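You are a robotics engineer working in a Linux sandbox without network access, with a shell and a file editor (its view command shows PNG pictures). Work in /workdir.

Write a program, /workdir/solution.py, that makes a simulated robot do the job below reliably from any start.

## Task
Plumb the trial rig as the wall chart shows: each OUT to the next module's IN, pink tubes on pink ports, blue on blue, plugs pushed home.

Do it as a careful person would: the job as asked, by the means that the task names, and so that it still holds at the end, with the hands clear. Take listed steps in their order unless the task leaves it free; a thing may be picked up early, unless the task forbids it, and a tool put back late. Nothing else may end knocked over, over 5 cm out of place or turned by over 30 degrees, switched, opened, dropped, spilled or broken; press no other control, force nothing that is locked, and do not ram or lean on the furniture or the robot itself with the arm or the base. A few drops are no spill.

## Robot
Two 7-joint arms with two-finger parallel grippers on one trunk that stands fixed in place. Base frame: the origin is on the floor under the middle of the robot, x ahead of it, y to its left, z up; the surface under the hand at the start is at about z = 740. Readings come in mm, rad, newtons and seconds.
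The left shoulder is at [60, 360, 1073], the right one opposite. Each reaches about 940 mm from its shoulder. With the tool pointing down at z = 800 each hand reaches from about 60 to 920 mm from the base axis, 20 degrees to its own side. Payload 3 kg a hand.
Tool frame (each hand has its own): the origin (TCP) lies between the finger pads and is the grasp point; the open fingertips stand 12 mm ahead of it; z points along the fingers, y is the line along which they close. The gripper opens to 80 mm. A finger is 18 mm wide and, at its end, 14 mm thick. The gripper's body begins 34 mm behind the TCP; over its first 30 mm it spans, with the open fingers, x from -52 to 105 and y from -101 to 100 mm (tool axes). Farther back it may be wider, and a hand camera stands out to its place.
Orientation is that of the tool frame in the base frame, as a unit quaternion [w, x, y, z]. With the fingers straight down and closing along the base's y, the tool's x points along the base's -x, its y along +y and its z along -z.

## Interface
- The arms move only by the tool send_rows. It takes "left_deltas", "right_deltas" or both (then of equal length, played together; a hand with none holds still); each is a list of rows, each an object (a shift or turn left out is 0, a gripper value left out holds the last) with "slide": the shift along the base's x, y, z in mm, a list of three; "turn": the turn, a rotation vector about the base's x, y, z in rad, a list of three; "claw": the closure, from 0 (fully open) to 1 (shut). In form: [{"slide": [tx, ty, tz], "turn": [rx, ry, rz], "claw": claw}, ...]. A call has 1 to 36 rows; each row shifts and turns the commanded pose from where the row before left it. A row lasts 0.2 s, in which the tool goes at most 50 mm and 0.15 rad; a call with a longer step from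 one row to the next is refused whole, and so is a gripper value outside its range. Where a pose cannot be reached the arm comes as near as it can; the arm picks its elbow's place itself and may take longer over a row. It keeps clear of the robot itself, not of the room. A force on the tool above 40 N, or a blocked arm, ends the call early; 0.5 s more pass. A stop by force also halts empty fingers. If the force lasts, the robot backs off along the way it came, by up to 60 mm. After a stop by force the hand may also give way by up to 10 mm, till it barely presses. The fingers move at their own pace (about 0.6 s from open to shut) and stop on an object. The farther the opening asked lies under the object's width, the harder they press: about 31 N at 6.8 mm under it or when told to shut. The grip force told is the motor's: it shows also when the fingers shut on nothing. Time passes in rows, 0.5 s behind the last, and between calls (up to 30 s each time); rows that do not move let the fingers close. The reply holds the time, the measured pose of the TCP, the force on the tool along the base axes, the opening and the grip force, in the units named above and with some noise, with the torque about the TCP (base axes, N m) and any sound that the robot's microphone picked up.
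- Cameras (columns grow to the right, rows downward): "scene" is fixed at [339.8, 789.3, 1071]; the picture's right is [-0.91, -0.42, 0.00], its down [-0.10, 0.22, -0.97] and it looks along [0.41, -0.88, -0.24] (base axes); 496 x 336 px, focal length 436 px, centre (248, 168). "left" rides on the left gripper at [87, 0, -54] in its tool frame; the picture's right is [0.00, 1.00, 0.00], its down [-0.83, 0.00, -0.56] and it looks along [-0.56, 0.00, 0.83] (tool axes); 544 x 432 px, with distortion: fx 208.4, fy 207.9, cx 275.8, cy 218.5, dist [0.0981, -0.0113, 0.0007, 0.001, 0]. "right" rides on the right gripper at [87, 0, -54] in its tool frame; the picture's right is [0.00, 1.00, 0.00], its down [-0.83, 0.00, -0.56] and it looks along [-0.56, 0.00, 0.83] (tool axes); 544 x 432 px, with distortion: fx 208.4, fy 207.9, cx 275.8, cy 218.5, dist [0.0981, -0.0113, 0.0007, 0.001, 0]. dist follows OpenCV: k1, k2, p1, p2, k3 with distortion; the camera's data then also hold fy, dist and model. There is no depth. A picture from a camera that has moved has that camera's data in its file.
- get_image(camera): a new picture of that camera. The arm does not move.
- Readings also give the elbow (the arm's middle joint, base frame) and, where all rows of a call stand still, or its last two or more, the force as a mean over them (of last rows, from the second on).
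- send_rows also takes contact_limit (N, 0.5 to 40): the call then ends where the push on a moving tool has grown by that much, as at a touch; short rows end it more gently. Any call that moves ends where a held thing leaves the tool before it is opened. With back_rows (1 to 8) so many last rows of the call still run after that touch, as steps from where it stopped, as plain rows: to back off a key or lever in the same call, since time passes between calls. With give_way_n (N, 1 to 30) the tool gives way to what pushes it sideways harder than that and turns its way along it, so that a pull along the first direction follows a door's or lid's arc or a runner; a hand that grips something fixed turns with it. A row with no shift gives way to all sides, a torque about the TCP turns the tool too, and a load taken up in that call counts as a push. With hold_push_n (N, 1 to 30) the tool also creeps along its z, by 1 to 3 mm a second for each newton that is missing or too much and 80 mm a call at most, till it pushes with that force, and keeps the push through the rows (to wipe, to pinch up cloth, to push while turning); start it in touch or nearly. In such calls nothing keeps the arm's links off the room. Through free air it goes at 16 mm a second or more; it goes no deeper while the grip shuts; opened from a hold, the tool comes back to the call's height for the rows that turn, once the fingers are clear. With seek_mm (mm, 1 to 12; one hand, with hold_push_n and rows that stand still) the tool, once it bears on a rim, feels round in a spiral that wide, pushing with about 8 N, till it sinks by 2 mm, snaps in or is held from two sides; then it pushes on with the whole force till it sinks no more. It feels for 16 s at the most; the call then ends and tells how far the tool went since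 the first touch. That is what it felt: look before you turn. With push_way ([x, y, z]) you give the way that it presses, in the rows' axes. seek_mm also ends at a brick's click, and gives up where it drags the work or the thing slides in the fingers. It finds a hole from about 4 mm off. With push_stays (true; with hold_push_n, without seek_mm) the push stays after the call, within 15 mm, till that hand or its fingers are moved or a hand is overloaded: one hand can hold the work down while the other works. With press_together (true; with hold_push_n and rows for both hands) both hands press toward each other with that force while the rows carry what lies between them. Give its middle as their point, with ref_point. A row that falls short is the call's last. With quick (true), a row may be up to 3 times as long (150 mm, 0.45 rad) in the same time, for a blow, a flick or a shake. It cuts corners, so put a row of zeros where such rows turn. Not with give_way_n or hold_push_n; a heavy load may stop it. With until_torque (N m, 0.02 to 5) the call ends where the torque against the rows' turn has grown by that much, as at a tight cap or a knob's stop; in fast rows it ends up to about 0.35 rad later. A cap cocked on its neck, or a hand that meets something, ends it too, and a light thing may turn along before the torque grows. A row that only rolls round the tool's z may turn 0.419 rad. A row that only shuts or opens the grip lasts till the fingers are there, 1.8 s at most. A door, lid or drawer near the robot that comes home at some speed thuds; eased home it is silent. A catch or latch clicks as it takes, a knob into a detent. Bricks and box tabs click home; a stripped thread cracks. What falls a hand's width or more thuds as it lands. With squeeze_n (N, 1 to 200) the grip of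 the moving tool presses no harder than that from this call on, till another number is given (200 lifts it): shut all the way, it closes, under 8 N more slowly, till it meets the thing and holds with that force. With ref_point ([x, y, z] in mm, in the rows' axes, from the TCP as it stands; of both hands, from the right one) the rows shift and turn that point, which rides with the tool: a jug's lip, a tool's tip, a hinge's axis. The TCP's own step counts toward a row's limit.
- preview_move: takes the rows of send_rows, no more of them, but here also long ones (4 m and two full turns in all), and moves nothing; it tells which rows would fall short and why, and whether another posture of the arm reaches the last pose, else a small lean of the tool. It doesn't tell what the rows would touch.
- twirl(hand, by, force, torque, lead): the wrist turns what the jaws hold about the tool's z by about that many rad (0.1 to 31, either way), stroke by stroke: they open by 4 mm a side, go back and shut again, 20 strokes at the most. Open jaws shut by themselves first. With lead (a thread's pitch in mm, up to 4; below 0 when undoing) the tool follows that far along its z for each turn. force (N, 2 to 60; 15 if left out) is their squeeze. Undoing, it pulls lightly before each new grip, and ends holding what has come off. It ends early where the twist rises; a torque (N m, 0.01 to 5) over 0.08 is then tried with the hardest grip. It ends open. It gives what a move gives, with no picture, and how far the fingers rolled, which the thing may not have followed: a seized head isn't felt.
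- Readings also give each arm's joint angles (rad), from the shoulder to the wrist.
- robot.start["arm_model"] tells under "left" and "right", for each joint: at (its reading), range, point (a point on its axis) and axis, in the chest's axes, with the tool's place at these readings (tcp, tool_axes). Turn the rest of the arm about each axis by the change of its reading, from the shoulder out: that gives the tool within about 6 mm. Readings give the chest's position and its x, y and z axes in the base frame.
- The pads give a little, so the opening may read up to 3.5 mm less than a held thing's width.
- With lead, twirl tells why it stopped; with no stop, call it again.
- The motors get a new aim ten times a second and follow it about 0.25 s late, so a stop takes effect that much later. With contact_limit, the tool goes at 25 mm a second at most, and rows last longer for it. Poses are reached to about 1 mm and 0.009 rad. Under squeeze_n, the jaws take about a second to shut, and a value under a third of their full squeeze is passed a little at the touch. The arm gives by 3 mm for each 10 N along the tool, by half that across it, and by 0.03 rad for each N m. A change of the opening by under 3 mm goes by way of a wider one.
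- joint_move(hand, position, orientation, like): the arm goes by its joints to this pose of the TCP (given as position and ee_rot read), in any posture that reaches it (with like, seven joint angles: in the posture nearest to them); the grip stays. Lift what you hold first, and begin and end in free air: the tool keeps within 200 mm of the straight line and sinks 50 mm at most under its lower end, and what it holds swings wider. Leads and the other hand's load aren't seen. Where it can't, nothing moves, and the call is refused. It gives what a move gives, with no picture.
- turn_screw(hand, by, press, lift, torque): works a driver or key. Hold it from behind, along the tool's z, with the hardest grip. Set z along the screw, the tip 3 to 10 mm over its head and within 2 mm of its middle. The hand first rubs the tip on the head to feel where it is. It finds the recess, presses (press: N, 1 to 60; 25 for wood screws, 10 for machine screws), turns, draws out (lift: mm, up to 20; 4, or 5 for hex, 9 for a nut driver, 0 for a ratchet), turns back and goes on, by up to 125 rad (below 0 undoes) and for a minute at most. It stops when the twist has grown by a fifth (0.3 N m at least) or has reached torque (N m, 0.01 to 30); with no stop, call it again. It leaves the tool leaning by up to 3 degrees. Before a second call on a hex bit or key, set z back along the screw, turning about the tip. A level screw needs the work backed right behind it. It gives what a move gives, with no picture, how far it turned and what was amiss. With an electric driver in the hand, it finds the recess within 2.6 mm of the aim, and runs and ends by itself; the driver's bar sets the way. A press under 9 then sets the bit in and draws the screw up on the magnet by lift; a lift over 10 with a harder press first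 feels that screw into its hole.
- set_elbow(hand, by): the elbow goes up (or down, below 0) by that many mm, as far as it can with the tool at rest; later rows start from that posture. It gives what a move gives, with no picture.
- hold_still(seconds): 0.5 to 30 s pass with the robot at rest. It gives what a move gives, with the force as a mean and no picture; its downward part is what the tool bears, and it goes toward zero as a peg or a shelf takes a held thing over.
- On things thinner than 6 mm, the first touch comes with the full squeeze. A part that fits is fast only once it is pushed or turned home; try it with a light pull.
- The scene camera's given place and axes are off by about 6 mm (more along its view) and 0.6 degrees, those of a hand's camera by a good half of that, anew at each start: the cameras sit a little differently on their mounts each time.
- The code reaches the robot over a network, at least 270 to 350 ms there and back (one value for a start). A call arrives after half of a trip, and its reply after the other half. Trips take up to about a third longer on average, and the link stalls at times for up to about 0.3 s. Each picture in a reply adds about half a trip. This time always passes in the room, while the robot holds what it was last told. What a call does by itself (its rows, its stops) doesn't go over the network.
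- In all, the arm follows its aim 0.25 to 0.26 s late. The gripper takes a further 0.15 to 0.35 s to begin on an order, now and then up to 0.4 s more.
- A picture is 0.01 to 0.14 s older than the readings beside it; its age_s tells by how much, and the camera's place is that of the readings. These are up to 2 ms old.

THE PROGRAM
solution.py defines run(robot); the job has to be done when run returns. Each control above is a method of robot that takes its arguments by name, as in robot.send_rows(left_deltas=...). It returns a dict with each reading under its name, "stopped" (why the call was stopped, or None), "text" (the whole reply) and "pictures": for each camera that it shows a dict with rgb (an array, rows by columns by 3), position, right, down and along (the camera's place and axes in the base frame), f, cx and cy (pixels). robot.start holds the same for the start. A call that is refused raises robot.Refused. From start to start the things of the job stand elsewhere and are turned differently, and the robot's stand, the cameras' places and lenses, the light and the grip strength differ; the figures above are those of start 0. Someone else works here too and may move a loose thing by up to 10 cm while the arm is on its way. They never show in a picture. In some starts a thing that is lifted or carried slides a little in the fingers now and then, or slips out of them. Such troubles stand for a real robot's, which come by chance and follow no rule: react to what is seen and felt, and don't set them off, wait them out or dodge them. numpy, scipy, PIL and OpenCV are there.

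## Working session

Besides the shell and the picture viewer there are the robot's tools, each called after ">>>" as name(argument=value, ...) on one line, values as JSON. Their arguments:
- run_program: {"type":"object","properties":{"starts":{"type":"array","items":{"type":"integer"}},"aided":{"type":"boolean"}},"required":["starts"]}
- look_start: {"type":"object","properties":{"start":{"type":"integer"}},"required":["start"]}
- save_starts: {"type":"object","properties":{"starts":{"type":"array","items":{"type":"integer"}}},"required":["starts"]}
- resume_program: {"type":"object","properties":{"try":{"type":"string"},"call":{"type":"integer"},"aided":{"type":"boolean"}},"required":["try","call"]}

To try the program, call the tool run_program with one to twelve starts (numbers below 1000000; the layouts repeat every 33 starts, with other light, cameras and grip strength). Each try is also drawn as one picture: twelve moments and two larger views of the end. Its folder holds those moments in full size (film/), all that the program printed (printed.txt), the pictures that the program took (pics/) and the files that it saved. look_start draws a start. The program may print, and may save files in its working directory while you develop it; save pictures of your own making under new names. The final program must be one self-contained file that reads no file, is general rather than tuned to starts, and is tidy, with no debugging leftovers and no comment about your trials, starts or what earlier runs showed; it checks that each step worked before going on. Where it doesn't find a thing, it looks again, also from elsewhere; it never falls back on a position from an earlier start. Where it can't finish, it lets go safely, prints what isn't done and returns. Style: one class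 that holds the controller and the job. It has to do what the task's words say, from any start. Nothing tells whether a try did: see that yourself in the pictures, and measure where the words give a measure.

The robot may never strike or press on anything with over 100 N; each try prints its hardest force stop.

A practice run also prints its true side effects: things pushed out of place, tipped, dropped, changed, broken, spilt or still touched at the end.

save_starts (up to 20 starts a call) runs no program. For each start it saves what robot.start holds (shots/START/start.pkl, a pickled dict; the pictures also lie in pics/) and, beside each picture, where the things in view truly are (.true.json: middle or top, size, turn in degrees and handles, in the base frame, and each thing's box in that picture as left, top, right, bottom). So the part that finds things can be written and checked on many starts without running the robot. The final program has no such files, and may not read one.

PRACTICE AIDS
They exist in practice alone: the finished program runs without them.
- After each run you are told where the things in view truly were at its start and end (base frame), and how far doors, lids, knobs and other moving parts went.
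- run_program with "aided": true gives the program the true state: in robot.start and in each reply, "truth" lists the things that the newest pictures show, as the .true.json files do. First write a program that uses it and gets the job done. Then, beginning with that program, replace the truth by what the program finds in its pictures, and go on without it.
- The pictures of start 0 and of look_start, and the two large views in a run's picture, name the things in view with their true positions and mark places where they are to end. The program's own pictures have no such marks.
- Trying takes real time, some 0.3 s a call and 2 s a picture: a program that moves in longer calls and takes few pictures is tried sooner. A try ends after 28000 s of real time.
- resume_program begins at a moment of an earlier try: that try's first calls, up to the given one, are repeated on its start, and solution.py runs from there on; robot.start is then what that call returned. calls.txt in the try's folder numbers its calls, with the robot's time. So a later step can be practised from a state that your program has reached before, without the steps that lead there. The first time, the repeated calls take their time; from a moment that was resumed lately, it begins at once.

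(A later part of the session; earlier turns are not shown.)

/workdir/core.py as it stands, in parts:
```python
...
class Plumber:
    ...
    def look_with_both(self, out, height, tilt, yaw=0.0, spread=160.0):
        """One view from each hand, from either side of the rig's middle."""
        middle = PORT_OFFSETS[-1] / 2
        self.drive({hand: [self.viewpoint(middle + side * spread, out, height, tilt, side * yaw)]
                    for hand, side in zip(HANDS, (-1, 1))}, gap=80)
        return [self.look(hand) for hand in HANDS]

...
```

```bash
cd /workdir; R=runs/$(ls runs | tail -1); echo $R; grep -v img $R/log.txt | cut -c1-200
```

```text
runs/007_start0
  #1 t2 l [621.1, 160.2, 956.6] F[-1.1, 0.6, -0.6] g79.6 r [620.9, -159.2, 957.1] F[0.2, 0.0, 0.1] g80.0
  #4 t11 l [530.8, 220.8, 1006.6] F[-0.3, -0.1, 0.2] g79.6 r [530.0, -219.8, 1006.5] F[0.9, 0.3, 0.4] g80.0
  #7 t21 l [550.8, 129.6, 916.4] F[-0.7, -0.1, -0.3] g79.6 r [550.8, -130.4, 917.1] F[-0.6, 1.0, 0.3] g80.0
```

```bash
cd /workdir && for f in src/a_head.py src/b_geo.py src/b_move.py; do echo "#### $f"; cat $f; done
```

```text
#### src/a_head.py
"""Plumbs the trial rig: each OUT to the next module's IN, colour on colour."""

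import cv2
import numpy as np
from scipy import ndimage
from scipy.optimize import least_squares
from scipy.spatial.transform import Rotation

HANDS = ("left", "right")
COLOURS = ("pink", "blue")
UP = np.array([0.0, 0.0, 1.0])

# The rig (mm): its ports stand in one row on the upright front face.
PORT_OFFSETS = np.cumsum([0] + [35, 43, 35, 35] * 3 + [35, 43, 35]).astype(float)
PORT_HEIGHT = 45.3
PORT_RADIUS = 12.0
RIG_HEIGHT = 89.0
RIG_DEPTH = 105.0
RIG_OVERHANG = 22.0

# A jumper (mm): outlines are (place along the plug from the barrel's middle, radius).
BARREL = ((10.0, 6.3), (-10.0, 6.3))
NECK = ((-10.0, 3.5), (-18.0, 2.5), (-26.0, 2.0))
PLUG_RADIUS = 6.2
PLUG_TIP = 18.5
PLUG_TAIL = 18.0
TUBE_LENGTH = 255.0
RING = np.linspace(0, 2 * np.pi, 16, endpoint=False)

# The stretch of bench that is mapped (mm, base frame).
MAP_CORNER = np.array([300.0, -540.0])
MAP_SIZE = (620, 1080)

# The hand (mm, tool axes).
CAMERA_MOUNT = np.array([86.56, 0.0, -54.39])
FINGERTIPS_IN_CAMERA = np.array([0.0, 26.8, 98.5])


class Trouble(Exception):
    """A step did not work out."""


class Plumber:
    """The controller and the job."""

    def __init__(self, robot):
        self.robot = robot
        self.reading = robot.start
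        self.aim = {hand: self.pose(hand) for hand in HANDS}
        self.mount = {hand: np.zeros(6) for hand in HANDS}
        self.camera_bias = {}
        for hand in HANDS:
            place, axes = self.pose(hand)
            given = np.asarray(robot.start["pictures"][hand]["position"], float)
            self.camera_bias[hand] = given - place - axes @ CAMERA_MOUNT
        self.heard = ""
        self.rig = np.array([770.0, PORT_OFFSETS[-1] / 2, 0.0])
        self.table = 740.0
        self.port_colours = []

#### src/b_geo.py
    # ------------------------------------------------------------------ geometry

    @staticmethod
    def heading(yaw, pitch=0.0):
        return np.array([np.cos(yaw) * np.cos(pitch), np.sin(yaw) * np.cos(pitch), np.sin(pitch)])

    @staticmethod
    def wrap(angle):
        return (angle + np.pi) % (2 * np.pi) - np.pi

    @staticmethod
    def tool_axes(yaw, tilt):
        """Fingers down and leaning forward by tilt, with the camera behind them."""
        return Rotation.from_euler("ZY", [yaw, -tilt]).as_matrix() @ np.diag([-1.0, 1.0, -1.0])

    def pose(self, hand):
        w, x, y, z = self.reading[hand + "_ee_rot"]
        return np.array(self.reading[hand + "_position"], float), Rotation.from_quat([x, y, z, w]).as_matrix()

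#### src/b_move.py
    # ------------------------------------------------------------------ moving

    def rows_to(self, hand, route, step, turn):
        """Rows that take the hand's aim through the route's (place, axes), easing in and out."""
        rows = []
        for place, axes in route:
            shift = place - self.aim[hand][0]
            spin = Rotation.from_matrix(axes @ self.aim[hand][1].T).as_rotvec()
            need = max(np.linalg.norm(shift) / step, np.linalg.norm(spin) / turn, 1e-3)
            shares = np.ones(int(np.ceil(need)))
            if len(shares) > 2:
                shares = np.concatenate([[0.4], shares, [0.6, 0.25]])
            rows += [{"slide": (shift * s).tolist(), "turn": (spin * s).tolist()} for s in shares / shares.sum()]
            self.aim[hand] = (np.array(place, float), axes)
        return rows

    def drive(self, routes, gap=None, step=45.0, turn=0.14, **options):
        """Moves the hands along their routes; tells why the robot stopped early, if it did."""
        rows = {hand: self.rows_to(hand, route, step, turn) for hand, route in routes.items()}
        length = max(len(r) for r in rows.values())
        for hand in rows:
            rows[hand] += [{} for _ in range(length - len(rows[hand]))]
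            if gap is not None:
                rows[hand][0]["claw"] = 1 - gap / 80
        for first in range(0, length, 36):
            batch = {hand + "_deltas": r[first:first + 36] for hand, r in rows.items()}
            self.reading = self.robot.send_rows(**batch, **options)
            self.heard += "".join(t for t in self.reading["text"].splitlines() if t.startswith("heard"))
            if self.reading["stopped"]:
                break
        stopped = self.reading["stopped"]
        if not stopped and "out of reach" in self.reading["text"]:
            stopped = "out of reach"
        if stopped:
            for hand in routes:
                place, axes = self.pose(hand)
                kept = Rotation.from_matrix(axes @ self.aim[hand][1].T).magnitude() < 0.012
                self.aim[hand] = (place, self.aim[hand][1] if kept else axes)
        return stopped

    def move(self, hand, *route, **options):
        """A move through free air, which has to arrive."""
        stopped = self.drive({hand: route}, **options)
        if stopped and np.linalg.norm(self.pose(hand)[0] - route[-1][0]) > 3:
            raise Trouble(f"the {hand} hand did not arrive ({stopped})")

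    def shift(self, hand, by, **options):
        place, axes = self.aim[hand]
        return self.drive({hand: [(place + by, axes)]}, **options)

    def set_gap(self, hand, gap):
        """Opens or shuts the fingers, and tells how far apart they end."""
        self.reading = self.robot.send_rows(**{hand + "_deltas": [{"claw": 1 - gap / 80}, {}]})
        return self.reading[hand + "_finger_gap"]

    def look(self, hand):
        return self.make_view(hand, self.robot.get_image(camera=hand)["pictures"][hand])

    def viewpoint(self, along, out, height, tilt, yaw=0.0):
        """The hand's pose that puts its camera at this place before the rig."""
        axes = self.tool_axes(self.rig[2] + yaw, tilt)
        return self.at(along, out, height) - axes @ CAMERA_MOUNT, axes

    def look_with_both(self, out, height, tilt, yaw=0.0, spread=160.0):
        """One view from each hand, from either side of the rig's middle."""
        middle = PORT_OFFSETS[-1] / 2
        self.drive({hand: [self.viewpoint(middle + side * spread, out, height, tilt, side * yaw)]
                    for hand, side in zip(HANDS, (-1, 1))}, gap=80)
        return [self.look(hand) for hand in HANDS]
```

```bash
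cd /workdir && for f in src/c_vision.py src/d_plugs.py src/e_job.py; do echo "#### $f"; cat $f; done
```

```text
#### src/c_vision.py
    # ------------------------------------------------------------------ pictures

    def make_view(self, hand, picture):
        """A picture with its camera, balanced so that the bench and the rig are grey."""
        rgb = np.asarray(picture["rgb"], np.float32)
        grey = np.median(rgb[:270].reshape(-1, 3), axis=0)
        rgb = rgb * (grey.mean() / grey)
        red, green, blue = cv2.split(rgb)
        floor = 0.12 * grey.mean()
        return {
            "hand": hand,
            "place": np.asarray(picture["position"], float) - self.camera_bias[hand],
            "axes": np.column_stack([picture[k] for k in ("right", "down", "along")]),
            "focal": np.array([picture["f"], picture.get("fy", picture["f"])]),
            "centre": np.array([picture["cx"], picture["cy"]]),
            "dist": np.asarray(picture.get("dist", np.zeros(5)), float),
            "light": (red + green + blue) / (3 * grey.mean()),
            "pink": np.minimum(red - green, 6 * (blue - green) + floor) / (red + green + floor),
            "blue": (blue - np.maximum(red, green - floor)) / (blue + red + floor),
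        }

    def camera(self, view):
        """The camera's place and axes, corrected for how it sits on its mount."""
        mount = self.mount[view["hand"]]
        turn = cv2.Rodrigues(mount[3:].copy())[0]
        return view["place"] + view["axes"] @ mount[:3], view["axes"] @ turn

    def project(self, view, points):
        """Pixel (column, row) of points in the base frame."""
        place, axes = self.camera(view)
        local = (np.asarray(points) - place) @ axes
        depth = np.maximum(local[..., 2], 1e-3)
        x, y = local[..., 0] / depth, local[..., 1] / depth
        k1, k2, p1, p2, k3 = view["dist"]
        r2 = np.minimum(x * x + y * y, 4.0)
        gain = 1 + r2 * (k1 + r2 * (k2 + r2 * k3))
        column = x * gain + 2 * p1 * x * y + p2 * (r2 + 2 * x * x)
        row = y * gain + p1 * (r2 + 2 * y * y) + 2 * p2 * x * y
        return np.stack([column, row], axis=-1) * view["focal"] + view["centre"]

    @staticmethod
    def sample(image, pixels, outside=0.0):
        """Values of an image at a two-dimensional array of (column, row)."""
        pixels = np.clip(pixels, -9, 9999).astype(np.float32)
        return cv2.remap(image, pixels[..., 0], pixels[..., 1], cv2.INTER_LINEAR,
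                         borderMode=cv2.BORDER_CONSTANT, borderValue=outside)

    def in_clear(self, view, pixels):
        """Which pixels lie in the picture and short of the hand's own fingers."""
        tips = view["place"] + view["axes"] @ FINGERTIPS_IN_CAMERA
        last_row = self.project(view, tips)[1] - 4
        width = view["light"].shape[1]
        return ((pixels[..., 0] > 2) & (pixels[..., 0] < width - 3)
                & (pixels[..., 1] > 2) & (pixels[..., 1] < last_row))

    # ------------------------------------------------------------------ the rig

    def at(self, along, out, height):
        """The point so far along the row of ports, out from the face and over the bench."""
        inward = self.heading(self.rig[2])
        return (np.array([self.rig[0], self.rig[1], self.table]) + height * UP
                + np.multiply.outer(along, np.cross(inward, UP)) - np.multiply.outer(out, inward))

    def rig_coordinates(self, points):
        """How far points lie along the row of ports, and out from the face."""
        cos, sin = np.cos(self.rig[2]), np.sin(self.rig[2])
        x, y = np.moveaxis(np.asarray(points)[..., :2] - self.rig[:2], -1, 0)
        return x * sin - y * cos, -x * cos - y * sin

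    def port(self, index):
        return self.at(PORT_OFFSETS[index], 0.0, PORT_HEIGHT)

    def search_rig(self, views):
        """Finds the row of coloured discs by its spacing; tells whether it was there."""
        cell, corner = 3.0, np.array([500.0, -600.0])
        x, y = np.meshgrid(corner[0] + cell * np.arange(170), corner[1] + cell * np.arange(400))
        level = np.stack([x, y, np.full_like(x, self.table + PORT_HEIGHT)], axis=-1)
        coloured, seen = np.zeros(x.shape, np.float32), np.zeros(x.shape, np.float32)
        for view in views:
            pixels = self.project(view, level)
            strength = np.clip(np.maximum(view["pink"], view["blue"]) / 0.4, 0, 1)
            weight = self.in_clear(view, pixels) / np.linalg.norm(level - view["place"], axis=-1) ** 8
            weight = (weight * 400.0 ** 8).astype(np.float32)
            coloured += weight * self.sample(strength, pixels)
            seen += weight
        coloured = cv2.GaussianBlur(coloured / (seen + 1e-4), (0, 0), 1.0)
        between = (PORT_OFFSETS[1:] + PORT_OFFSETS[:-1]) / 2
        probes = [(u, 1.0) for u in PORT_OFFSETS] + [(u, -0.7) for u in between]
        probes += [(-35.0, -1.0), (PORT_OFFSETS[-1] + 35, -1.0)]
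        cells = np.stack(np.meshgrid(np.arange(170), np.arange(400)), axis=-1)
        best = 0.0
        for yaw in np.radians(np.arange(-30, 30.1, 0.75)):
            step = np.array([np.sin(yaw), -np.cos(yaw)]) / cell
            score = sum(w * self.sample(coloured, cells + u * step) for u, w in probes)
            row, column = np.unravel_index(score.argmax(), score.shape)
            if score.max() > best:
                best, found = score.max(), np.array([x[row, column], y[row, column], yaw])
        if best > 7.0:
            self.rig = found
        return best > 7.0

    def see_port(self, view, index):
        """(middle in the face's plane, colour) of a port's disc, or None if it is not plain."""
        across = np.cross(self.heading(self.rig[2]), UP)
        steps = np.arange(-22, 22.1, 0.4)
        a, b = np.meshgrid(steps, steps)
        pixels = self.project(view, self.port(index) + a[..., None] * across + b[..., None] * UP)
        if np.ptp(pixels[:, 55], axis=0).max() < 9:
            return None
        near = np.hypot(a, b) < 9
        patches = {c: self.sample(view[c], pixels) for c in COLOURS}
        colour = max(COLOURS, key=lambda c: patches[c][near].mean())
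        level = np.percentile(patches[colour][near], 70)
        if level < 0.22:
            return None
        labels = ndimage.label(ndimage.binary_fill_holes(patches[colour] > level / 2))[0]
        blob = labels == np.bincount(labels[near & (labels > 0)]).argmax()
        contours = cv2.findContours(blob.astype(np.uint8), cv2.RETR_EXTERNAL, cv2.CHAIN_APPROX_NONE)
        rim = steps[contours[0][0][:, 0]]
        fit = np.linalg.lstsq(np.column_stack([2 * rim, np.ones(len(rim))]), (rim ** 2).sum(1), rcond=None)
        radii = np.linalg.norm(rim - fit[0][:2], axis=1)
        if abs(radii.mean() - PORT_RADIUS) > 1.5 or radii.std() > 0.45:
            return None
        return self.port(index) + fit[0][0] * across + fit[0][1] * UP, colour

    def fit_rig(self, views):
        """Fits the rig's place and both cameras' mounts to the ports in the views."""

        def adopt(values):
            self.rig, self.table = values[:3], values[3]
            self.mount = {"left": values[4:10], "right": values[10:]}

        def misfit(values):
            adopt(values)
            errors = [(self.project(view, self.port(indices)) - pixels).ravel()
                      for view, indices, pixels in sightings]
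            mounts = values[4:] * np.tile([0.02] * 3 + [10.0] * 3, 2)
            return np.concatenate(errors + [mounts, [0.05 * (values[3] - 740.0)]])

        for _ in range(3):
            sightings, votes = [], np.zeros((len(PORT_OFFSETS), 2))
            for view in views:
                seen = {i: self.see_port(view, i) for i in range(len(PORT_OFFSETS))}
                indices = [i for i in seen if seen[i]]
                for i in indices:
                    votes[i, COLOURS.index(seen[i][1])] += 1
                if indices:
                    sightings.append((view, indices, self.project(view, [seen[i][0] for i in indices])))
            start = np.concatenate([self.rig, [self.table], self.mount["left"], self.mount["right"]])
            fit = least_squares(misfit, start, loss="soft_l1", f_scale=0.3, x_scale="jac")
            adopt(fit.x)
        self.port_colours = [COLOURS[v.argmax()] if v.any() else None for v in votes]
        return np.median(np.abs(fit.fun))

#### src/d_plugs.py
    # ------------------------------------------------------------------ plugs and tubes

    def coverage(self, view, pixels, centre, axis, outline):
        """How far each pixel is covered by a round, convex part of a plug."""
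        side = np.cross(axis, UP)
        side /= np.linalg.norm(side)
        ring = np.outer(np.cos(RING), side) + np.outer(np.sin(RING), np.cross(side, axis))
        points = np.vstack([centre + place * axis + radius * ring for place, radius in outline])
        points = self.project(view, points)
        hull = points[cv2.convexHull(points.astype(np.float32), returnPoints=False)[:, 0]]
        edges = np.roll(hull, -1, axis=0) - hull
        normals = edges[:, ::-1] * [1, -1] / np.maximum(np.linalg.norm(edges, axis=1), 1e-6)[:, None]
        beyond = (pixels @ normals.T - (hull * normals).sum(1)).max(1)
        return 0.5 - 0.5 * np.tanh(beyond / 1.3)

    def fit_plug(self, views, plug, slack):
        """Fits a plug's outline to the views; slack is the doubt in x, y, z, yaw and pitch."""
        guess = np.array([*plug["centre"], plug["yaw"], plug["pitch"]])

        def model(view, pixels, values):
            centre, axis = values[:3], self.heading(*values[3:5])
            barrel = self.coverage(view, pixels, centre, axis, BARREL)
            if (self.camera(view)[0] - centre) @ axis < -10:
                barrel = barrel * (1 - self.coverage(view, pixels, centre, axis, NECK))
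            return barrel

        def misfit(values):
            errors = [model(view, pixels, values) - seen for view, pixels, seen in patches]
            return np.concatenate(errors + [(values - guess) / slack])

        values = guess
        for _ in range(2):
            patches = []
            for view in views:
                middle = self.project(view, values[:3])
                reach = 17 * view["focal"][0] / np.linalg.norm(values[:3] - view["place"]) + 4
                steps = np.arange(-int(reach), int(reach) + 1)
                pixels = np.round(middle) + np.stack(np.meshgrid(steps, steps), axis=-1)
                seen = self.sample(view[plug["colour"]], pixels).ravel()
                pixels = pixels.reshape(-1, 2)
                core = model(view, pixels, values) > 0.7
                level = max(np.percentile(seen[core], 70), 0.3) if core.any() else 0.5
                patches.append((view, pixels, np.clip((seen / level - 0.15) / 0.7, 0, 1)))
            values = least_squares(misfit, values, x_scale=[1, 1, 1, 0.1, 0.1], max_nfev=25, ftol=1e-4).x
        match = []
        for view, pixels, seen in patches:
            drawn = model(view, pixels, values)
            match.append(np.minimum(drawn, seen).sum() / max(drawn.sum(), 1.0))
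        return dict(plug, centre=values[:3], yaw=self.wrap(values[3]), pitch=values[4], match=min(match))

    def bench_map(self, views, height=3.5):
        """The bench from above, a millimetre a cell, each cell from the view that shows it best."""
        x, y = np.meshgrid(*(MAP_CORNER[i] + np.arange(MAP_SIZE[i]) for i in range(2)))
        level = np.stack([x, y, np.full_like(x, self.table + height)], axis=-1)
        layers = {name: np.zeros(x.shape, np.float32) for name in ("light",) + COLOURS}
        nearest, source = np.full(x.shape, np.inf), np.full(x.shape, -1)
        for number, view in enumerate(views):
            pixels = self.project(view, level)
            distance = np.linalg.norm(level - view["place"], axis=-1)
            better = self.in_clear(view, pixels) & (distance < nearest)
            nearest[better], source[better] = distance[better], number
            for name, layer in layers.items():
                layer[better] = self.sample(view[name], pixels)[better]
        along, out = self.rig_coordinates(level)
        behind = (out < 4) & (along > -RIG_OVERHANG - 8) & (along < PORT_OFFSETS[-1] + RIG_OVERHANG + 8)
        floor = cv2.morphologyEx(cv2.GaussianBlur(layers["light"], (0, 0), 1.0), cv2.MORPH_OPEN,
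                                 cv2.getStructuringElement(cv2.MORPH_ELLIPSE, (15, 15)))
        ridge = np.clip((layers["light"] / (floor + 0.05) - 1.03) / 0.3, 0, 1)
        chart = {"views": views, "source": source, "ridge": ridge}
        for colour in COLOURS:
            layers[colour][behind | (out < -110)] = 0
            tint = cv2.GaussianBlur(layers[colour], (0, 0), 1.0)
            chart[colour + " barrel"] = np.clip((layers[colour] - 0.17) / 0.16, 0, 1)
            chart[colour + " tube"] = ridge * np.clip((tint - 0.01) / 0.03, 0, 1)
        chart["things"] = np.max([chart[c + kind] for c in COLOURS for kind in (" barrel", " tube")], axis=0)
        return chart

    def read_map(self, layer, points):
        """Values of a map's layer at points (x, y) of the base frame."""
        cells = np.asarray(points)[..., :2] - MAP_CORNER
        flat = cells.reshape(-1, 2)
        values = ndimage.map_coordinates(layer, [flat[:, 1], flat[:, 0]], order=1, prefilter=False)
        return values.reshape(cells.shape[:-1])

    def find_plugs(self, chart):
        """The plugs that lie on the mapped bench."""
        yaws = np.radians(np.arange(0, 360, 10))
        turns = np.array([[np.cos(yaws), np.sin(yaws)], [-np.sin(yaws), np.cos(yaws)]]).transpose(2, 0, 1)

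        def mean_over(layer, spots, lengthwise, crosswise):
            offsets = np.array([(a, b) for a in lengthwise for b in crosswise], float) @ turns
            return self.read_map(layer, spots[:, None, None] + offsets).mean(-1)

        plugs = []
        for colour in COLOURS:
            barrel = chart[colour + " barrel"]
            solid = cv2.erode(barrel, np.ones((5, 5), np.uint8)) > 0.6
            spots = np.argwhere(solid[::2, ::2])[:, ::-1] * 2.0 + MAP_CORNER
            if not len(spots):
                continue
            score = (mean_over(barrel, spots, (-8, -3, 3, 8), (-4, 0, 4))
                     - 0.5 * mean_over(barrel, spots, (-15, 15), (-3, 3))
                     - 0.4 * mean_over(barrel, spots, (-5, 5), (-10, 10))
                     + 0.4 * mean_over(chart["ridge"], spots, (-15, -19, -23), (0,))
                     + 0.4 * mean_over(chart[colour + " tube"], spots, (-24, -30, -36), (0,)))
            best = score.max(1)
            while best.max() > 1.0:
                pick = best.argmax()
                column, row = (spots[pick] - MAP_CORNER).astype(int)
                view = chart["views"][chart["source"][row, column]]
                plug = {"colour": colour, "centre": np.array([*spots[pick], self.table + PLUG_RADIUS]),
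                        "yaw": yaws[score[pick].argmax()], "pitch": 0.0}
                plug = self.fit_plug([view], plug, np.array([3.0, 3.0, 0.05, 0.15, 0.01]))
                pixels = self.project(view, np.column_stack([spots, np.full(len(spots), self.table + 3.5)]))
                covered = self.coverage(view, pixels, plug["centre"], self.heading(plug["yaw"]), BARREL)
                best[(covered > 0.1) | (np.linalg.norm(spots - spots[pick], axis=1) < 5)] = 0
                fresh = all(np.linalg.norm(p["centre"] - plug["centre"]) > 9 for p in plugs)
                if fresh and plug["match"] > 0.55:
                    plugs.append(plug)
        return plugs

    def trace_tube(self, chart, plug, others):
        """Follows the tube behind a plug; gives (merit, other plug, path) for each end it may reach."""
        evidence = np.maximum(chart[plug["colour"] + " tube"], 0.45 * chart["things"])
        evidence = cv2.GaussianBlur(evidence, (0, 0), 0.8)
        tails = [p["centre"][:2] - PLUG_TAIL * self.heading(p["yaw"])[:2] for p in [plug] + others]
        step, bends = 5.0, np.linspace(-0.44, 0.44, 23)
        shifts = np.repeat([-2.0, 0.0, 2.0], 3)
        paths = (tails[0] + np.outer(shifts, self.heading(plug["yaw"] + np.pi / 2)[:2]))[:, None]
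        yaw = plug["yaw"] + np.pi + np.tile([-0.15, 0.0, 0.15], 3)
        merit, bend, ends = np.zeros(9), np.zeros(9), {}
        for count in range(1, int((TUBE_LENGTH + 25) / step)):
            parent = np.repeat(np.arange(len(yaw)), len(bends))
            new_bend = np.tile(bends, len(yaw))
            yaw = yaw[parent] + new_bend
            stride = step * np.column_stack([np.cos(yaw), np.sin(yaw)])
            tips = paths[parent, -1] + stride
            merit = (merit[parent] + self.read_map(evidence, np.stack([tips, tips - stride / 2])).mean(0)
                     - 1.5 * new_bend ** 2 - 6.0 * (new_bend - bend[parent]) ** 2)
            order = np.argsort(-merit)[:2500]
            kinds = np.round(np.column_stack([tips[order] / 2.0, yaw[order] / 0.15])) @ [1e7, 1e3, 1.0]
            keep = order[np.sort(np.unique(kinds, return_index=True)[1])][:250]
            paths = np.concatenate([paths[parent[keep]], tips[keep, None]], axis=1)
            yaw, merit, bend = yaw[keep], merit[keep], new_bend[keep]
            if count * step < TUBE_LENGTH - 25:
                continue
            for number, other in enumerate(others):
                miss = np.linalg.norm(paths[:, -1] - tails[number + 1], axis=1)
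                there = np.flatnonzero((miss < 5) & (np.cos(yaw - other["yaw"]) > 0.8))
                if len(there) and merit[there[0]] / count > ends.get(number, (0.45,))[0]:
                    ends[number] = (merit[there[0]] / count, other, paths[there[0]])
        return list(ends.values())

    def find_tubes(self, chart):
        """The loose jumpers, each with its colour, its two plugs and its path between them."""
        plugs = self.find_plugs(chart)
        links = []
        for plug in plugs:
            others = [p for p in plugs if p is not plug and p["colour"] == plug["colour"]]
            links += [(merit, plug, other, path) for merit, other, path in self.trace_tube(chart, plug, others)]
        tubes, used = [], set()
        for merit, plug, other, path in sorted(links, key=lambda link: -link[0]):
            if id(plug) not in used and id(other) not in used:
                used |= {id(plug), id(other)}
                tubes.append({"colour": plug["colour"], "plugs": (plug, other), "path": path, "merit": merit})
        return tubes, [p for p in plugs if id(p) not in used]

#### src/e_job.py
    # ------------------------------------------------------------------ the job

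    def find_rig(self):
        """Finds the ports, and calibrates both hand cameras on them."""
        views = []
        for out, height, spread in ((230, 280, 160), (320, 330, 220), (300, 240, 130)):
            views += self.look_with_both(out, height, -0.1, spread=spread)
            if self.search_rig(views):
                self.fit_rig(views)
                if all(self.port_colours):
                    break
        else:
            raise Trouble("the rig's ports were not found")
        views += self.look_with_both(170, 150, 0.1, yaw=0.55, spread=150)
        views += self.look_with_both(170, 150, 0.1, yaw=-0.55, spread=230)
        views += self.look_with_both(170, 85, 0.38, spread=160)
        views += self.look_with_both(150, 210, -0.15, spread=160)
        return self.fit_rig(views)

    def survey(self):
        views = self.look_with_both(420, 280, -0.1) + self.look_with_both(200, 280, -0.1)
        chart = self.bench_map(views)
        return (chart, *self.find_tubes(chart))

    def rest_pose(self, hand):
        side = 1 if hand == "left" else -1
        return np.array([480.0, side * 430.0, self.table + 260]), self.tool_axes(0.0, 0.0)
```

```bash
cd /workdir && for f in dev_hooks.py exp1.py build.py mont.py dbg.py common.py; do echo "#### $f"; cat $f; done; ls runs/007_start0; cat runs/007_start0/log.txt
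```

```text
#### dev_hooks.py

import time as _time, pickle as _pickle
np.set_printoptions(precision=1,suppress=True,linewidth=220)
_LOG=open('log.txt','w')
def log(*a):
    _LOG.write(' '.join(str(round(float(x),2)) if isinstance(x,(float,np.floating)) else str(x) for x in a)+'\n'); _LOG.flush()
class Spy:
    def __init__(s,robot):
        s.r=robot; s.start=robot.start; s.Refused=robot.Refused; s.n=0; s.truth=robot.start.get('truth'); s.pics=[]
    def __getattr__(s,k):
        f=getattr(s.r,k)
        def g(**kw):
            r=f(**kw); s.n+=1
            if r.get('truth'): s.truth=r['truth']
            if k=='get_image':
                log('  #%d img %s'%(s.n,kw['camera']))
                c=dict(r['pictures'][kw['camera']]); cv2.imwrite('v%03d.png'%s.n,np.ascontiguousarray(c.pop('rgb')[:,:,::-1])); _pickle.dump((kw['camera'],c,s.state(),s.truth),open('v%03d.pkl'%s.n,'wb'))
            elif 'left_position' in r:
                hs=[h for h in HANDS if h+'_deltas' in kw or kw.get('hand')==h]
                ex=[x[:90] for x in r['text'].split('\n') if not x.startswith(('t:','left_','right_','chest','left joints','right joints'))]
                log('  #%d t%.0f'%(s.n,r['t']),*['%s %s F%s g%.1f'%(h[0],r[h+'_position'],r[h+'_ft_force'],r[h+'_finger_gap']) for h in hs],*ex)
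            return r
        return g
    def attach(s,p):
        s.state=lambda:dict(rig=p.rig,table=p.table,mount=dict(p.mount),bias=p.camera_bias,reading={k:v for k,v in p.reading.items() if k not in('pictures','arm_model')},colours=p.port_colours)
def plugs_true(spy):
    T=spy.truth if isinstance(spy.truth,list) else (spy.truth or {}).get('things',[])
    return [t for t in T if 'plug' in t['name']]
#### exp1.py
def run(robot):
    spy=Spy(robot); p=Plumber(spy); spy.attach(p)
    e=p.find_rig()
    log('rig',p.rig[:2],p.rig[2]*57.3,p.table,e,[(m[:3],m[3:]*57.3) for m in p.mount.values()])
    for k in range(4):
        chart,tubes,lone=p.survey()
        log('tubes',len(tubes),len(lone))
        P=[q for t in tubes for q in t['plugs']]+lone
        if k==0:
          for t in plugs_true(spy):
            q=min(P,key=lambda q:np.linalg.norm(q['centre']-t['centre']))
            log('   err',q['centre']-t['centre'],p.wrap(q['yaw']-np.radians(t['yaw']+90))*57.3,q['match'])
        if k==3: break
        cand=[t for t in tubes if t['plugs'][0]['centre'][0]>590]
        cand.sort(key=lambda t:-t['path'][:,1].mean())
        t=cand[[0,1,0][k]]
        path=t['path']; mid=len(path)//2
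        i=[mid,mid-9,mid][k]
        tan=path[i+1]-path[i-1]; yaw=np.arctan2(tan[1],tan[0])
        if np.cos(yaw+0.2)<0: yaw=p.wrap(yaw+np.pi)
        ax=(path[0]+path[-1])/2-path[mid]; ayaw=np.arctan2(ax[1],ax[0])
        R=p.tool_axes(yaw,0.0); G=np.array([*path[i],p.table+12.3])
        p.drive({'left':[(G+[0,0,60],R)],'right':[p.rest_pose('right')]},gap=16)
        p.look('left')
        p.move('left',(G+[0,0,8],R),step=15)
        p.shift('left',[0,0,-11],step=2,contact_limit=3)
        log('gap',p.set_gap('left',0))
        p.look('left')
        p.shift('left',[-30,0,130],step=20)
        p.look('left'); spy.r.get_image(camera='scene')
        R2=p.tool_axes(yaw-ayaw,0.0); Q=np.array([400,[280,200,120][k],p.table+14])
        p.move('left',(Q+[70,0,130],R2),(Q+[25,0,10],R2),(Q,R2),step=25)
        p.look('left')
        p.set_gap('left',16)
        p.shift('left',[0,0,150])
#### build.py
import glob,sys
src=''.join(open(p).read() for p in sorted(glob.glob('/workdir/src/*.py')))
open('/workdir/core.py','w').write(src)
extra=''.join(open(p).read() for p in sys.argv[1:])
open('/workdir/solution.py','w').write(src+extra) if len(sys.argv)>1 else None
#### mont.py
import cv2, numpy as np, sys, glob
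def mont(paths,out,cols=3,s=1.0,crop=None):
    ims=[]
    for p in paths:
        im=cv2.imread(p)
        if 'scene' not in p and 'film' not in p: im=im[::-1,::-1]
        if crop: im=im[crop[1]:crop[3],crop[0]:crop[2]]
        im=cv2.resize(im,None,fx=s,fy=s,interpolation=cv2.INTER_CUBIC)
        cv2.putText(im,p.split('/')[-1][:-4],(5,15),0,0.5,(0,255,255),1)
        ims.append(im)
    H=max(i.shape[0] for i in ims);W=max(i.shape[1] for i in ims)
    ims=[np.pad(i,((0,H-i.shape[0]),(0,W-i.shape[1]),(0,0))) for i in ims]
    while len(ims)%cols: ims.append(np.zeros_like(ims[0]))
    cv2.imwrite(out,np.vstack([np.hstack(ims[i:i+cols]) for i in range(0,len(ims),cols)]))
if __name__=='__main__':
    run=glob.glob(f'/workdir/runs/{sys.argv[1]}*')[0]
    ps=[]
    for n in sys.argv[2].split(','): ps+=sorted(glob.glob(f'{run}/pics/{int(n):03d}_*.png'))
    cols=int(sys.argv[3]) if len(sys.argv)>3 else 3
    s=float(sys.argv[4]) if len(sys.argv)>4 else 1
    crop=[int(x) for x in sys.argv[5].split(',')] if len(sys.argv)>5 else None
    mont(ps,'/workdir/view/a.png',cols,s,crop)
#### dbg.py
import numpy as np, cv2, core
def draw(p,chart,tubes,lone=(),s=1.0):
    im=np.dstack([np.maximum(chart['blue tube']*.7,chart['blue barrel']),chart['ridge']*.35,np.maximum(chart['pink tube']*.7,chart['pink barrel'])])*255
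    im=im.transpose(1,0,2)[::-1,::-1].astype(np.uint8).copy()
    px=lambda q:(int(round(core.MAP_SIZE[1]-1-(q[1]-core.MAP_CORNER[1]))),int(round(core.MAP_SIZE[0]-1-(q[0]-core.MAP_CORNER[0]))))
    for t in tubes:
        cv2.polylines(im,[np.array([px(q) for q in t['path']])],False,(0,255,0),1)
        cv2.putText(im,'%.2f'%t['merit'],px(t['path'][len(t['path'])//2]-[14,-14]),0,.4,(255,255,255))
    for q,c in [(q,(255,255,255)) for t in tubes for q in t['plugs']]+[(q,(0,255,255)) for q in lone]:
        cv2.line(im,px(q['centre']),px(q['centre']+20*p.heading(q['yaw'])),c,1);cv2.circle(im,px(q['centre']),2 if c[0] else 12,c,1)
    return cv2.resize(im,None,fx=s,fy=s,interpolation=cv2.INTER_AREA)
#### common.py
import pickle, json, numpy as np, cv2
def load(s):
    return pickle.load(open(f'/workdir/shots/{s}/start.pkl','rb'))
def truth(s):
    out=[];seen=set()
    for c in ('scene','left','right'):
        for t in json.load(open(f'/workdir/shots/{s}/pics/000_{c}.true.json'))['things']:
            k=(t['name'],tuple(t.get('centre',t.get('top',[]))))
            if k not in seen: seen.add(k); out.append(t)
    return out
def project(cam,P):
    P=np.asarray(P,float)
    d=P-np.asarray(cam['position'])
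    x=d@np.asarray(cam['right']);y=d@np.asarray(cam['down']);z=d@np.asarray(cam['along'])
    z=np.where(z<1e-3,1e-3,z)
    x=x/z;y=y/z
    if 'dist' in cam:
        k1,k2,p1,p2,k3=cam['dist']
        r2=np.minimum(x*x+y*y,4)
        g=1+k1*r2+k2*r2*r2+k3*r2**3
        x,y=x*g+2*p1*x*y+p2*(r2+2*x*x), y*g+p1*(r2+2*y*y)+2*p2*x*y
    return np.stack([cam['f']*x+cam['cx'],cam.get('fy',cam['f'])*y+cam['cy']],-1)
def ortho(cam,z=744,xr=(430,900),yr=(-420,420),s=1.0):
    xs=np.arange(xr[1],xr[0],-1/s); ys=np.arange(yr[1],yr[0],-1/s)
    X,Y=np.meshgrid(xs,ys,indexing='ij')
    uv=project(cam,np.stack([X,Y,np.full_like(X,z)],-1)).astype(np.float32)
    return cv2.remap(cam['rgb'],uv[...,0],uv[...,1],cv2.INTER_LINEAR)
def ray(cam,uv):
    uv=np.asarray(uv,float).reshape(-1,2)
    K=np.array([[cam['f'],0,cam['cx']],[0,cam.get('fy',cam['f']),cam['cy']],[0,0,1]])
    p=cv2.undistortPointsIter(uv.reshape(-1,1,2),K,np.array(cam.get('dist',np.zeros(5)),float),None,None,(3,50,1e-9)).reshape(-1,2)
    d=p[:,:1]*np.asarray(cam['right'])+p[:,1:]*np.asarray(cam['down'])+np.asarray(cam['along'])
    return d/np.linalg.norm(d,axis=1,keepdims=True)
def tri(obs):
    A=np.zeros((3,3));b=np.zeros(3)
    for cam,uv in obs:
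        d=ray(cam,uv)[0];M=np.eye(3)-np.outer(d,d);A+=M;b+=M@np.asarray(cam['position'])
    return np.linalg.solve(A,b)
def onplane(cam,uv,z):
    d=ray(cam,uv);o=np.asarray(cam['position'])
    return o+d*((z-o[2])/d[:,2:])
def pic(path):
    c=json.load(open(path[:-4]+'.json'));c['rgb']=cv2.imread(path)[:,:,::-1].copy()
    for k in ('position','right','down','along'): c[k]=np.array(c[k])
    return c
calls.txt
film
film.png
log.txt
pics
printed.txt
solution.py
v002.pkl
v002.png
v003.pkl
v003.png
v005.pkl
v005.png
v006.pkl
v006.png
v008.pkl
v008.png
v009.pkl
v009.png
  #1 t2 l [621.1, 160.2, 956.6] F[-1.1, 0.6, -0.6] g79.6 r [620.9, -159.2, 957.1] F[0.2, 0.0, 0.1] g80.0
  #2 img left
  #3 img right
  #4 t11 l [530.8, 220.8, 1006.6] F[-0.3, -0.1, 0.2] g79.6 r [530.0, -219.8, 1006.5] F[0.9, 0.3, 0.4] g80.0
  #5 img left
  #6 img right
  #7 t21 l [550.8, 129.6, 916.4] F[-0.7, -0.1, -0.3] g79.6 r [550.8, -130.4, 917.1] F[-0.6, 1.0, 0.3] g80.0
  #8 img left
  #9 img right
```

```bash
cd /workdir && python3 mont.py 007 2,3,5,6,8,9 2 1 && ls runs/007_start0/pics
```

```text
000_left.json
000_left.png
000_right.json
000_right.png
000_scene.json
000_scene.png
002_left.json
002_left.png
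003_right.json
003_right.png
006_left.json
006_left.png
007_right.json
007_right.png
010_left.json
010_left.png
011_right.json
011_right.png
```

View /workdir/view/a.png

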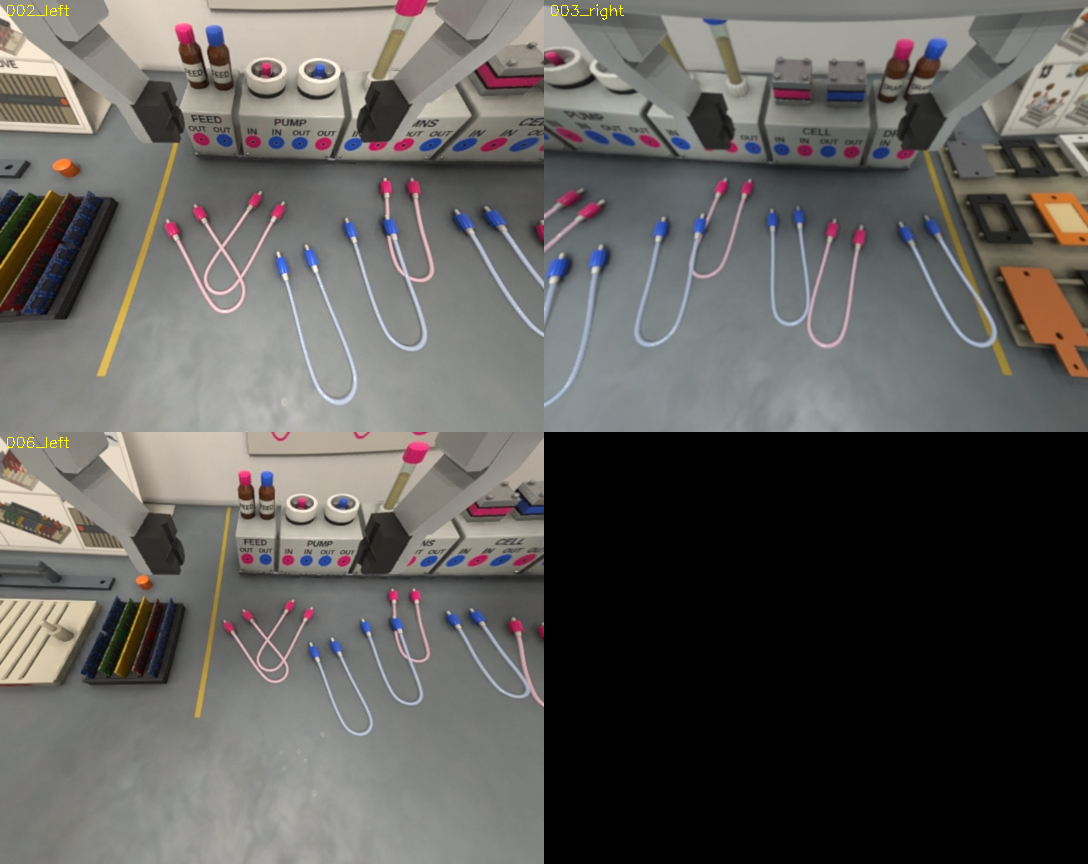

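```bash
cd /workdir && python3 - <<'E'
s=open('src/e_job.py').read()
s=s.replace("""        for out, height, spread in ((230, 280, 160), (320, 330, 220), (300, 240, 130)):
            views += self.look_with_both(out, height, -0.1, spread=spread)""","""        for out, height, spread in ((170, 290, 160), (230, 340, 230), (130, 260, 130)):
            views += self.look_with_both(out, height, 0.1, spread=spread)""")
s=s.replace("views += self.look_with_both(150, 210, -0.15, spread=160)","views += self.look_with_both(110, 230, -0.1, spread=160)")
s=s.replace("self.look_with_both(170, 150, 0.1, yaw=0.55, spread=150)","self.look_with_both(160, 190, 0.15, yaw=0.55, spread=150)")
s=s.replace("self.look_with_both(170, 150, 0.1, yaw=-0.55, spread=230)","self.look_with_both(160, 190, 0.15, yaw=-0.55, spread=230)")
s=s.replace("self.look_with_both(170, 85, 0.38, spread=160)","self.look_with_both(180, 130, 0.4, spread=160)")
open('src/e_job.py','w').write(s)
E
python3 build.py dev_hooks.py exp1.py
```

```text
(no output)
```

>>> run_program(starts=[0], aided=true)

```text
start 0: the program ran to its end; ended at 152 s after 78 calls; force stops 0; side effects: none; picture: runs/008_start0/film.png
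truly, at the start (base frame, mm): pink jumper tube middle [609.0, 231.0, 745.0]; pink luer plug middle [662.0, 293.0, 746.0], turned -56.0 degrees; pink luer plug middle [686.0, 259.0, 747.0], turned -56.0 degrees; blue jumper tube middle [540.0, 104.0, 743.0]; blue luer plug middle [612.0, 144.0, 746.0], turned -75.0 degrees; blue luer plug middle [622.0, 106.0, 746.0], turned -75.0 degrees; pink jumper tube middle [631.0, 202.0, 743.0]; pink luer plug middle [710.0, 182.0, 746.0], turned -119.0 degrees; pink luer plug middle [691.0, 147.0, 746.0], turned -118.0 degrees; blue jumper tube middle [584.0, 16.0, 744.0]; blue luer plug middle [662.0, 48.0, 746.0], turned -83.0 degrees; blue luer plug middle [665.0, -3.0, 750.0], turned -88.0 degrees; pink jumper tube middle [653.0, -25.0, 743.0]; pink luer plug middle [732.0, -16.0, 746.0], turned -100.0 degrees; pink luer plug middle [731.0, -55.0, 746.0], turned -99.0 degrees; blue jumper tube middle [600.0, -129.0, 743.0]
truly, at the end (base frame, mm): pink jumper tube middle [436.0, 281.0, 743.0]; pink luer plug middle [530.0, 300.0, 746.0], turned -97.0 degrees; pink luer plug middle [477.0, 196.0, 746.0], turned -134.0 degrees; blue jumper tube middle [421.0, 183.0, 745.0]; blue luer plug middle [499.0, 196.0, 754.0], turned -92.0 degrees; blue luer plug middle [502.0, 169.0, 746.0], turned -88.0 degrees; pink jumper tube middle [447.0, 127.0, 745.0]; pink luer plug middle [518.0, 188.0, 747.0], turned -69.0 degrees; pink luer plug middle [528.0, 82.0, 746.0], turned -98.0 degrees; blue jumper tube middle [584.0, 16.0, 744.0]; blue luer plug middle [662.0, 48.0, 746.0], turned -83.0 degrees; blue luer plug middle [665.0, -3.0, 750.0], turned -88.0 degrees; pink jumper tube middle [653.0, -25.0, 743.0]; pink luer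 plug middle [732.0, -16.0, 746.0], turned -100.0 degrees; pink luer plug middle [731.0, -55.0, 746.0], turned -99.0 degrees; blue jumper tube middle [600.0, -129.0, 743.0]
```

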